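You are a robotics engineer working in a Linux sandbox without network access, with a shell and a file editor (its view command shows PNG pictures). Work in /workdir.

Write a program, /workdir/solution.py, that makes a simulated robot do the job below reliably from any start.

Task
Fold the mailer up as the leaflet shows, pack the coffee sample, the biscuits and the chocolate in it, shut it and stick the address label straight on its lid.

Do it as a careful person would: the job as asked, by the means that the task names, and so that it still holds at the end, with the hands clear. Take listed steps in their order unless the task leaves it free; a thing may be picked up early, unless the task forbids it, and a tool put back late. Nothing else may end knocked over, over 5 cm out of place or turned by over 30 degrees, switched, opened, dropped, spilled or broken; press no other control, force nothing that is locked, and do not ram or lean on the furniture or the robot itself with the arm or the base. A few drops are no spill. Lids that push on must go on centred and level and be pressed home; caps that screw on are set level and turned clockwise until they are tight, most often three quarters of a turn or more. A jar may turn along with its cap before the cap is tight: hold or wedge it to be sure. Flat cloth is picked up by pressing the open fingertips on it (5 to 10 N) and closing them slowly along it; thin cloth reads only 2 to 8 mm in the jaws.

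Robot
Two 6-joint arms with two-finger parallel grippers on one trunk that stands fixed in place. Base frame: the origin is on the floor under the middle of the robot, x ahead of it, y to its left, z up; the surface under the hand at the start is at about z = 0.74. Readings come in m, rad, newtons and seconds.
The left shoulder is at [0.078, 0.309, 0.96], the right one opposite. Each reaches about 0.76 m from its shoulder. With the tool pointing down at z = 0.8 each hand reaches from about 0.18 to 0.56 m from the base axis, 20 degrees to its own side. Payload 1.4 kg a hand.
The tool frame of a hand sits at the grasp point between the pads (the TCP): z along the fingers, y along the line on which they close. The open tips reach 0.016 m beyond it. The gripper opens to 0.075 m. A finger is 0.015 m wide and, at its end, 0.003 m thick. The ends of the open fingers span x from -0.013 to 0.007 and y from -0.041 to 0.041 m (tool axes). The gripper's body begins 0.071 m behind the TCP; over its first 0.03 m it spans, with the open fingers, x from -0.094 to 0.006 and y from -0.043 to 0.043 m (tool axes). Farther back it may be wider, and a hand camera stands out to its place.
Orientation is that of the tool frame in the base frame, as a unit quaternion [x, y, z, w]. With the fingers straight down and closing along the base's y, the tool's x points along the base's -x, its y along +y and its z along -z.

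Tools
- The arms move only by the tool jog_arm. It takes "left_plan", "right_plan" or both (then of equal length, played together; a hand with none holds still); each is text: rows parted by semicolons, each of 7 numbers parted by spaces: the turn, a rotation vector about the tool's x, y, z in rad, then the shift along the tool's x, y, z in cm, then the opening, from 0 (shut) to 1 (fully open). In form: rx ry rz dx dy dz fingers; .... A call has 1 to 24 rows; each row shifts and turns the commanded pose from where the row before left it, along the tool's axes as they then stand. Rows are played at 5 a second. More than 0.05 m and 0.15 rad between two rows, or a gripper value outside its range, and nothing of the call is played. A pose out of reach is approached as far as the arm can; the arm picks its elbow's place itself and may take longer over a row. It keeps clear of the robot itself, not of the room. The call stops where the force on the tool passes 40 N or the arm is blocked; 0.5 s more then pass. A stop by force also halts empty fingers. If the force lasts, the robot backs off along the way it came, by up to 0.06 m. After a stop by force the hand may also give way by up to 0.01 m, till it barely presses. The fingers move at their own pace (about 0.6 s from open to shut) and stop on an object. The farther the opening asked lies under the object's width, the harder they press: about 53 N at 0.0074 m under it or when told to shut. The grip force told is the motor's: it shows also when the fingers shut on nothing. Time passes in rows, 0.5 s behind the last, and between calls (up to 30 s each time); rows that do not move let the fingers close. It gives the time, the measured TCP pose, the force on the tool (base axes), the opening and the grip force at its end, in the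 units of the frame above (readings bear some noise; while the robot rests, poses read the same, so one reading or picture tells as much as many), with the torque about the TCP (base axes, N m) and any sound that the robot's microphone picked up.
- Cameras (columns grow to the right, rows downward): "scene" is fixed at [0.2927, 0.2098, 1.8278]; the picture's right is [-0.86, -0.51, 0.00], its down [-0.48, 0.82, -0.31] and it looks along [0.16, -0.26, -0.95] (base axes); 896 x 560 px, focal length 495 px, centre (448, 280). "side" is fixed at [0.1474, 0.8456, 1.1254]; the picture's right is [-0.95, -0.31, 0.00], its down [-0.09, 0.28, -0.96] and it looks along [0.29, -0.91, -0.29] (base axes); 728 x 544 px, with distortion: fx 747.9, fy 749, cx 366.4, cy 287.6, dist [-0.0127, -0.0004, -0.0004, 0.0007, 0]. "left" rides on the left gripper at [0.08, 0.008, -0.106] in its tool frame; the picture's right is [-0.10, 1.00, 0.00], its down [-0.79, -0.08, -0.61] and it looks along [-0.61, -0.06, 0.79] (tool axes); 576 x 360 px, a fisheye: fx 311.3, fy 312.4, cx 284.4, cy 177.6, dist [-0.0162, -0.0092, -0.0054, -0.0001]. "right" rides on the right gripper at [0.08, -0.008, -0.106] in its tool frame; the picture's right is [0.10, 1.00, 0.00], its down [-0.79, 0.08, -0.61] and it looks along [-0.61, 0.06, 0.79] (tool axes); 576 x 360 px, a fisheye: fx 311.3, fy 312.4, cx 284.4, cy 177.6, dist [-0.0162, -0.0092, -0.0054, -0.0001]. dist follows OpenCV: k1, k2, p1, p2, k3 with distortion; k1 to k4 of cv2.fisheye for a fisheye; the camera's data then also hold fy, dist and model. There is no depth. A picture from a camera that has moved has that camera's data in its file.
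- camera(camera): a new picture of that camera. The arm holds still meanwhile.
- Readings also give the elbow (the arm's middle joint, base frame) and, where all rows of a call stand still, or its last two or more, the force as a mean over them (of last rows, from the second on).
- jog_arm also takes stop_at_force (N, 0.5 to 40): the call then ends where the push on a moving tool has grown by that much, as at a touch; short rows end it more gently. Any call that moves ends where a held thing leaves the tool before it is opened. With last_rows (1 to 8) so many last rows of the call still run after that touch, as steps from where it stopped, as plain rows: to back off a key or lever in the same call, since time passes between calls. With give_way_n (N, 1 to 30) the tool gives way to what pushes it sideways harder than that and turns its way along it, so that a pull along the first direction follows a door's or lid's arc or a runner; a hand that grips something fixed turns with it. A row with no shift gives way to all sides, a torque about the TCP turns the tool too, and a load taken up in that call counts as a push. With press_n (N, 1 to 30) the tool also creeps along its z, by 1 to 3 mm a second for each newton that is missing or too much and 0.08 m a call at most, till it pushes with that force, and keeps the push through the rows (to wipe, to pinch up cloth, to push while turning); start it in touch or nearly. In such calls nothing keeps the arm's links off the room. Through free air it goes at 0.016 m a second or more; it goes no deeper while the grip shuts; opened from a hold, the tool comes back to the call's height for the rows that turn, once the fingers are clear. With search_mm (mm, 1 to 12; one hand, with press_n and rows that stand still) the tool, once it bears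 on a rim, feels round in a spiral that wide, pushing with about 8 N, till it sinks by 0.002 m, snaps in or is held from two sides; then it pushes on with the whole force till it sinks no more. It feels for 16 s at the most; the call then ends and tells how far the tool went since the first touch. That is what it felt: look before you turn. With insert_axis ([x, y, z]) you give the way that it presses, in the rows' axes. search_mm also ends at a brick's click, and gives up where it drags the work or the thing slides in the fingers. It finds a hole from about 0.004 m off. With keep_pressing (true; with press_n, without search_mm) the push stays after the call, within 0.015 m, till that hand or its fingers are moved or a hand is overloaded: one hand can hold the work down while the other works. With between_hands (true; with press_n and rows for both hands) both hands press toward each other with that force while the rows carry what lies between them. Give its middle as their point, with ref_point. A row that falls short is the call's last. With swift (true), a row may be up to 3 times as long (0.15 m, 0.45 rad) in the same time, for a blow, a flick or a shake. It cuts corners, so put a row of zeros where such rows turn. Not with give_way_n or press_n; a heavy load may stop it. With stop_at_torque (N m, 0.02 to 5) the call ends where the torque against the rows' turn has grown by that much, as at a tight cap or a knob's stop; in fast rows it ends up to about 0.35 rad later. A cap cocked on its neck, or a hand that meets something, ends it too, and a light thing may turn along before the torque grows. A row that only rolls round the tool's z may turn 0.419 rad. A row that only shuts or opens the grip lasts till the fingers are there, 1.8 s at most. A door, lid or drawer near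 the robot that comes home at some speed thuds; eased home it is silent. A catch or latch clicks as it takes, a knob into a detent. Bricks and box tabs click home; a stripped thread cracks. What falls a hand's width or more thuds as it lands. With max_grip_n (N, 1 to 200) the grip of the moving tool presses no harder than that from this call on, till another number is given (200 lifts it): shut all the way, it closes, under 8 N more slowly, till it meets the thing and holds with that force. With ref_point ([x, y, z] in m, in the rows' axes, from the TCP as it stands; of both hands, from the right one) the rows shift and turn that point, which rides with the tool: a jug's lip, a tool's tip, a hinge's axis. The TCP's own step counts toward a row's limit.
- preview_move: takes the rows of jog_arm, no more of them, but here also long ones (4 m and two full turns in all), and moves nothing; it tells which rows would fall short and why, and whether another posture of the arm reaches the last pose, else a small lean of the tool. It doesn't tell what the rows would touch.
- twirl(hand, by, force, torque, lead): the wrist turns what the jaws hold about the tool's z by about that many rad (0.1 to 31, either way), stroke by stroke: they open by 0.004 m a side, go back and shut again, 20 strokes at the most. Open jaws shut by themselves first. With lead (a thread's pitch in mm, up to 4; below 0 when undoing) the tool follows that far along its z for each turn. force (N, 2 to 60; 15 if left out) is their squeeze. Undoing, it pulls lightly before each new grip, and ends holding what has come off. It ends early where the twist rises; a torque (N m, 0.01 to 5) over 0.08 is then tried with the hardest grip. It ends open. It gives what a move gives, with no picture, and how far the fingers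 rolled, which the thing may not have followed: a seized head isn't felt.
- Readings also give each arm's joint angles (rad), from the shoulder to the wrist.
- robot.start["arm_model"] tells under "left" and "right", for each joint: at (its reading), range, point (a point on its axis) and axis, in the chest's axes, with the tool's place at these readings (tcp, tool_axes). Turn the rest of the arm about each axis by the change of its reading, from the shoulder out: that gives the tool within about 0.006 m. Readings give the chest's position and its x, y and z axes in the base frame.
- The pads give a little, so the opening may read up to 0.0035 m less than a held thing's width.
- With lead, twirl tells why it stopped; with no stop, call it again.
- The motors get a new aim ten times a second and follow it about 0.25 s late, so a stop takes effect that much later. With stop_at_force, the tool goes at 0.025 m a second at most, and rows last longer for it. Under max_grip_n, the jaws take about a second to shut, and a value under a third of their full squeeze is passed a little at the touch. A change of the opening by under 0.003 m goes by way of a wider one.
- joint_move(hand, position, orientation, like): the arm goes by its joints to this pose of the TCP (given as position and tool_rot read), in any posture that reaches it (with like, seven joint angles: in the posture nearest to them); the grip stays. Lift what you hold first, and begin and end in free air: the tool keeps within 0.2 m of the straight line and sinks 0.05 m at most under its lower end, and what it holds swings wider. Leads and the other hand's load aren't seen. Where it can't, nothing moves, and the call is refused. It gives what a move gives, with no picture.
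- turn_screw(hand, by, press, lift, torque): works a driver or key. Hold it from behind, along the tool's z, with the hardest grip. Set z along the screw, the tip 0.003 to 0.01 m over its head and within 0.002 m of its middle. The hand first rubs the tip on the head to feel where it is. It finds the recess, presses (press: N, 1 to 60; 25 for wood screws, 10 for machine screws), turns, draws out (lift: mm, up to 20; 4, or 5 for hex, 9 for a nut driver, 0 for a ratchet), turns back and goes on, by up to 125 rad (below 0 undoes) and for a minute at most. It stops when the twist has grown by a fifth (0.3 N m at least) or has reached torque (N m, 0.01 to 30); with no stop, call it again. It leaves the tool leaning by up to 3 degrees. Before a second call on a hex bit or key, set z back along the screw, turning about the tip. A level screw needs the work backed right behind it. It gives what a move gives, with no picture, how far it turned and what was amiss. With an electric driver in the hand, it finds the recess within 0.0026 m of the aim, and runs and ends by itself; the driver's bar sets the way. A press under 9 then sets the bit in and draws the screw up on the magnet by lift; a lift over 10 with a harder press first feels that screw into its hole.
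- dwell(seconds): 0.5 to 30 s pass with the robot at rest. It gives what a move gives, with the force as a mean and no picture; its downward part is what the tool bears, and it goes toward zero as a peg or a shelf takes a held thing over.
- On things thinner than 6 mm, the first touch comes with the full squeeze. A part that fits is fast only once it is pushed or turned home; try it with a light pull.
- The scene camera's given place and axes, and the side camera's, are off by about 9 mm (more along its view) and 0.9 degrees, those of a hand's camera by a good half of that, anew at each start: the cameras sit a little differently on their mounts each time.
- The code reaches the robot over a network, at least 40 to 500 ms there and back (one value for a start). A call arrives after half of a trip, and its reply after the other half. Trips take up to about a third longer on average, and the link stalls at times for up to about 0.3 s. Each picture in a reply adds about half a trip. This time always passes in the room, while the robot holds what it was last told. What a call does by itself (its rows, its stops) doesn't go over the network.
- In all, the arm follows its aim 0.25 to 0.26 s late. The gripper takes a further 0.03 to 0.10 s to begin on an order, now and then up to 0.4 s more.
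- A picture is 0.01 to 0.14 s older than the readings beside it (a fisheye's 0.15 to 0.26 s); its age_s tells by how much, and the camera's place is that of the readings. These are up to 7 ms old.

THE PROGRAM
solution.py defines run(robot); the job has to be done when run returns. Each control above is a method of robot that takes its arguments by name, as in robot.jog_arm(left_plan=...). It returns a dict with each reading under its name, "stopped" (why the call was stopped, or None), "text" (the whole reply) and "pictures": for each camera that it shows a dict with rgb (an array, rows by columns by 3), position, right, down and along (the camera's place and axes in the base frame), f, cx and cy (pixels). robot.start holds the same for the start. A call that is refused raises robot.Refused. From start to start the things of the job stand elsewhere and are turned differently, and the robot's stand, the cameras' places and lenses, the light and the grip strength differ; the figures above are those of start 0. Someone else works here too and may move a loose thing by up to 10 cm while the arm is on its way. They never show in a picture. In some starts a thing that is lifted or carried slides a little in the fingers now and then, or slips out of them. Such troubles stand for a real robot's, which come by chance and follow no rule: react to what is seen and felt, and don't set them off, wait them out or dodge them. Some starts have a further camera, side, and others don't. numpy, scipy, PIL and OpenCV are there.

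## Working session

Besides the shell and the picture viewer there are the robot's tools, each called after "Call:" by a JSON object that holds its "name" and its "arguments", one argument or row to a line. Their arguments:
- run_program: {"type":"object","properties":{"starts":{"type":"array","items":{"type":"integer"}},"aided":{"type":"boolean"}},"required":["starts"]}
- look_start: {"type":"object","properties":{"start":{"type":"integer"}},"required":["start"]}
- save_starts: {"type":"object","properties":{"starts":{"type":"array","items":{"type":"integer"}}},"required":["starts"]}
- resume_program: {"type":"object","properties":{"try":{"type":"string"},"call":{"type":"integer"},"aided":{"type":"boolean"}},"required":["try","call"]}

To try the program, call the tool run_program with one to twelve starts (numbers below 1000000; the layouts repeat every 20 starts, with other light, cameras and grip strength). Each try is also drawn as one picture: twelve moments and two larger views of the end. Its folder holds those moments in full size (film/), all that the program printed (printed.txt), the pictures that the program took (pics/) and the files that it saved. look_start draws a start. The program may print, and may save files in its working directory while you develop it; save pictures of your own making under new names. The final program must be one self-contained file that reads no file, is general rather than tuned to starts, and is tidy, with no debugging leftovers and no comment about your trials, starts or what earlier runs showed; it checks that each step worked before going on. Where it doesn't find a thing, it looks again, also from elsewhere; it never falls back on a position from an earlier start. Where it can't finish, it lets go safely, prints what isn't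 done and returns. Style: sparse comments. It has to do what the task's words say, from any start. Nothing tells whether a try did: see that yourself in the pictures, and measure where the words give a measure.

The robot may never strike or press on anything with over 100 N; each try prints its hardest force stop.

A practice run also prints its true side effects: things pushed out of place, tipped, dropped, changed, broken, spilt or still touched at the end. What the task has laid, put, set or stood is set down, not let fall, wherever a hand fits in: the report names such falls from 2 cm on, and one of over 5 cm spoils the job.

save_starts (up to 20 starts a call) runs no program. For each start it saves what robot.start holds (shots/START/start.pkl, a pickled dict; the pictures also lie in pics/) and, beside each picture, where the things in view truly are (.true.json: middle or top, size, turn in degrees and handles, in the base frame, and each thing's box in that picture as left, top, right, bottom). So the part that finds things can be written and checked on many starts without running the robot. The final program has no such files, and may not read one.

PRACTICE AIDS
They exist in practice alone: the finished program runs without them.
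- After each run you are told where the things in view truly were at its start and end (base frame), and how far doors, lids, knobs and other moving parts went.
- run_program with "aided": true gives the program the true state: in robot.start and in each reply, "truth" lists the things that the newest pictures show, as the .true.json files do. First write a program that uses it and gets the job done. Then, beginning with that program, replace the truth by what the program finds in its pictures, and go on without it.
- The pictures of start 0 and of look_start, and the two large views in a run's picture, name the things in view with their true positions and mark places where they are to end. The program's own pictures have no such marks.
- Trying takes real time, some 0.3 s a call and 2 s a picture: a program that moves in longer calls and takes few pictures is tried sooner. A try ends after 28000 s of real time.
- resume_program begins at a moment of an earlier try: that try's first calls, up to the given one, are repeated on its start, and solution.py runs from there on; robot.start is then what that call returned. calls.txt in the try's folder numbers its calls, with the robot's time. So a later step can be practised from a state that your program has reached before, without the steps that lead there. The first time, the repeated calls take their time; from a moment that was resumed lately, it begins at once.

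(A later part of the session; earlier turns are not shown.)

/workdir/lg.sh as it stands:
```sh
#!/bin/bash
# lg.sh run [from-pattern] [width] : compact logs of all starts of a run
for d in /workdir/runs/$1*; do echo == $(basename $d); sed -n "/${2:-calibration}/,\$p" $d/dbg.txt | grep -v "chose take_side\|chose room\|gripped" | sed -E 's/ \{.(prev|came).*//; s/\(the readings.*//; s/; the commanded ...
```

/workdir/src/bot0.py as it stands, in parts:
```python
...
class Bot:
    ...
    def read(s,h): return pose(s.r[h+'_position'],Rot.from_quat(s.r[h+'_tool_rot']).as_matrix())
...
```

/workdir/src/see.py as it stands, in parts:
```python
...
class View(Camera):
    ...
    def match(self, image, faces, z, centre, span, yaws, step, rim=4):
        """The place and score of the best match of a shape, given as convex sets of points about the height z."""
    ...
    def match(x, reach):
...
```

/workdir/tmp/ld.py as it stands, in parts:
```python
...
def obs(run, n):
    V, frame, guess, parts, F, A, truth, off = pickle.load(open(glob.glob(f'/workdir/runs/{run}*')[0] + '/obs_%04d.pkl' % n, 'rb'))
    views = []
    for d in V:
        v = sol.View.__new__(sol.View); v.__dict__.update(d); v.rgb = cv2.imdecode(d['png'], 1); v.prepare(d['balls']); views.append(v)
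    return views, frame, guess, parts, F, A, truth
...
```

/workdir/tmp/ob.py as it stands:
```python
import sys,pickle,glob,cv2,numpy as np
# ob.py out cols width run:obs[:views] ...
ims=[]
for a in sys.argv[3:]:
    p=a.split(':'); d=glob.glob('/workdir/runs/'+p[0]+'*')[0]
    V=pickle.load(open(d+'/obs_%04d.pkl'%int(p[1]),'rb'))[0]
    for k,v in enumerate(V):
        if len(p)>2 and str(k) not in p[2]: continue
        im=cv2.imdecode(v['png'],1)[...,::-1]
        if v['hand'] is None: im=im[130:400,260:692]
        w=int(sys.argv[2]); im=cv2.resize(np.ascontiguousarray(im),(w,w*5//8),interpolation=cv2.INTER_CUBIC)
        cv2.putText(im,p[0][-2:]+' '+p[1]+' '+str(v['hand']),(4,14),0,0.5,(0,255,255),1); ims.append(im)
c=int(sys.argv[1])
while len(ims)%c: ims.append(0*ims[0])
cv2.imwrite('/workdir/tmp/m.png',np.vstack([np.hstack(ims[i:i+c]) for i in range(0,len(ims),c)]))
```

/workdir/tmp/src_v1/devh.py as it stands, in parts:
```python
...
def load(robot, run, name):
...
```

```bash
cd /workdir; ./lg.sh 084_start22 "chose pack" 200 | head -50; ./lg.sh 084_start20 "chose fold_side" 200 | head -70
```

```text
== 084_start22
[694] chose pack 0 (0.345 -0.035 0) lack 1.4
[726] see (0.344 -0.036 -0) err [1. 0.1] 0.1 489/585 back=85/84
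[729] chose stow 1 biscuits left False lack 1.6
[730] chose stow 0 biscuits left False lack 1.4
[772] see (0.291 -0.149 -37) err [-2.9 62.7] -66.9 21/289
[775] see (0.290 -0.154 -38) err [-4.1 57.7] -67.5 24/362 back=99/84 lid=40/3 WIDE
[775] see (0.294 -0.154 -38) err [-0.2 57.5] -67.6 18/343 back=104/84 lid=41/3 WIDE
[790] MISHAP the biscuits is not packed the mailer is not seen clearly
[796] see (0.248 -0.127 29) err [-45.3 84.1] -0.2 245/938 Rinner=99/92
[799] see (0.249 -0.135 32) err [-44.3 76.4] 2.6 157/469 lid=95/1 tuck=112/-0 Rinner=99/92 WIDE
[799] see (0.250 -0.135 32) err [-44.3 76.3] 2.8 160/469 lid=95/1 tuck=112/-0 Rinner=99/92 WIDE
[799] STAGE FAILED the mailer is not seen clearly
[802] see (0.250 -0.135 32) err [-44.2 76.5] 2.3 176/503 back=87 lid=94/1 front=90/91 tuck=113/-0 Lwing=-1 Rwing=8/-0 Rinner=99/92
[805] see (0.272 -0.172 29) err [-21.4 39.7] -0.1 194/486 lid=96/1 tuck=113/-0 Rwing=10/-0 Rinner=99/92 WIDE
[805] see (0.249 -0.135 32) err [-44.4 76.3] 2.4 157/495 lid=92/1 tuck=112/-0 Rinner=99/92 WIDE
[805] CRASH Failed('the mailer is not seen clearly') ['fill:2340', 'attempt:2328', 'observe:1217']
[805] END real=3232 pics=145
== 084_start20
[474] chose fold_side 0 (0.375 -0.046 -0) left lack 0.8
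[509] see (0.374 -0.044 -1) err [-0.4 -0.8] -0.0 498/640 back=90/89 Louter=1 Ltop=-0 Linner=-0
[544] see (0.371 -0.057 4) err [0.2 3.7] 0.3 412/625 back=89/89 Louter=25 Ltop=8 Linner=-2/1 Rfear=88/98 Lwing=0/10
[547] see (0.371 -0.058 4) err [0.2 2.3] 0.3 429/625 Louter=25 Ltop=7 Linner=-2/1 Rfear=88/98 Lwing=0/10
[551] see (0.371 -0.059 4) err [0.2 0.1] 0.3 424/619 back=89/89 Louter=25 Ltop=7 Linner=-2/1 Rfear=88/98 Lwing=0/10
[577] see (0.357 -0.071 12) err [-0.8 1.] 0.7 389/520 back=89/89 Louter=28 Ltop=6 Linner=-2/1 Rbear=95/106 Rfear=88/103 Lwing=0/10
[580] see (0.357 -0.071 12) err [-1. 1.] 0.9 379/516 Louter=29 Ltop=5 Linner=-2/1 Rbear=95/106 Rfear=88/103 Lwing=0/10
[584] see (0.357 -0.071 12) err [-1.3 1.5] 1.0 367/500 back=89/89 Louter=30 Ltop=4 Linner=-2/1 Rbear=95/106 Rfear=88/103 Lwing=0/10
[628] see (0.359 -0.058 8) err [0.2 1.8] 0.3 372/509 back=88/88 Louter=26 Ltop=5 Linner=-4 Lwing=0/10
[631] see (0.359 -0.058 8) err [0.3 1.9] 0.4 350/500 Louter=26 Ltop=5 Linner=-3 Lwing=0/10
[635] see (0.359 -0.058 8) err [0.3 2.] 0.4 365/502 back=88/87 Louter=26 Ltop=4 Linner=-2 Lwing=0/10
[667] see (0.366 -0.054 4) err [0.8 -0.2] -0.2 407/580 back=88/88 Louter=47 Ltop=43/43 Linner=1/2 Lwing=0/9
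[667] plan approach roll_side left lack 18.2 other arm choice 0
[667] MISHAP the left wall is not locked the left hand has no room (other arm)
[672] see (0.366 -0.055 4) err [0.7 -0.4] -0.1 375/532 Louter=45 Ltop=46 Linner=2
[676] see (0.366 -0.055 4) err [0.6 -0.3] -0.0 378/529 back=88/87 Louter=45 Ltop=46 Linner=2
[676] plan approach roll_side left lack 18.6 other arm choice 0
[676] MISHAP the left wall is not locked the left hand has no room (other arm)
[679] see (0.366 -0.055 4) err [0.7 -0.3] -0.0 373/525 Louter=44 Ltop=47 Linner=2
[683] see (0.366 -0.055 4) err [-0.3 -0.3] -0.0 377/530 back=88/87 Louter=43 Ltop=48 Linner=2
[695] plan approach roll_side left lack 18.6 other arm choice 0
[695] MISHAP the left wall is not locked the left hand has no room (other arm)
[709] see (0.357 -0.105 4) err [23.4 3.6] -0.7 298/1193 Louter=43 Ltop=47 Linner=0/1 Rfear=88/77 front=90/83 tilt 38
[712] see (0.357 -0.104 4) err [23.3 4.5] -0.6 452/1329 Router=-6/0 WIDE tilt 38
[712] see (0.356 -0.101 4) err [22.7 8.1] -0.1 474/1404 Router=-9/0 WIDE tilt 38
[712] see (0.321 -0.109 4) err [-13. -0.1] -0.3 780/1050 front=4/83 Rfear=-5/77 WIDE tilt 38
[712] STAGE FAILED the left wall is not locked (the left hand has no room (other arm))
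[715] see (0.321 -0.109 4) err [-12.8 0.] -0.3 769/1044 back=48 lid=0 front=4/83 Louter=41 Ltop=49 Linner=1/1 Router=1/0 Rtop=-2/0 Rinner=1/0 tuck=1 Lfear=88 Lbear=85 Lwing=5 Rfear=-0/77 Rbear=95/94 R
[715] CRASH Failed('the left hand has no room (left front ear)') ['fold_up:2337', 'attempt:2330', 'choose:1337', 'choose:1327', 'fold_side:1739', 'until:1352', 'act:1723', 'take_side:1510', 'approach:
[715] END real=3368 pics=144
```

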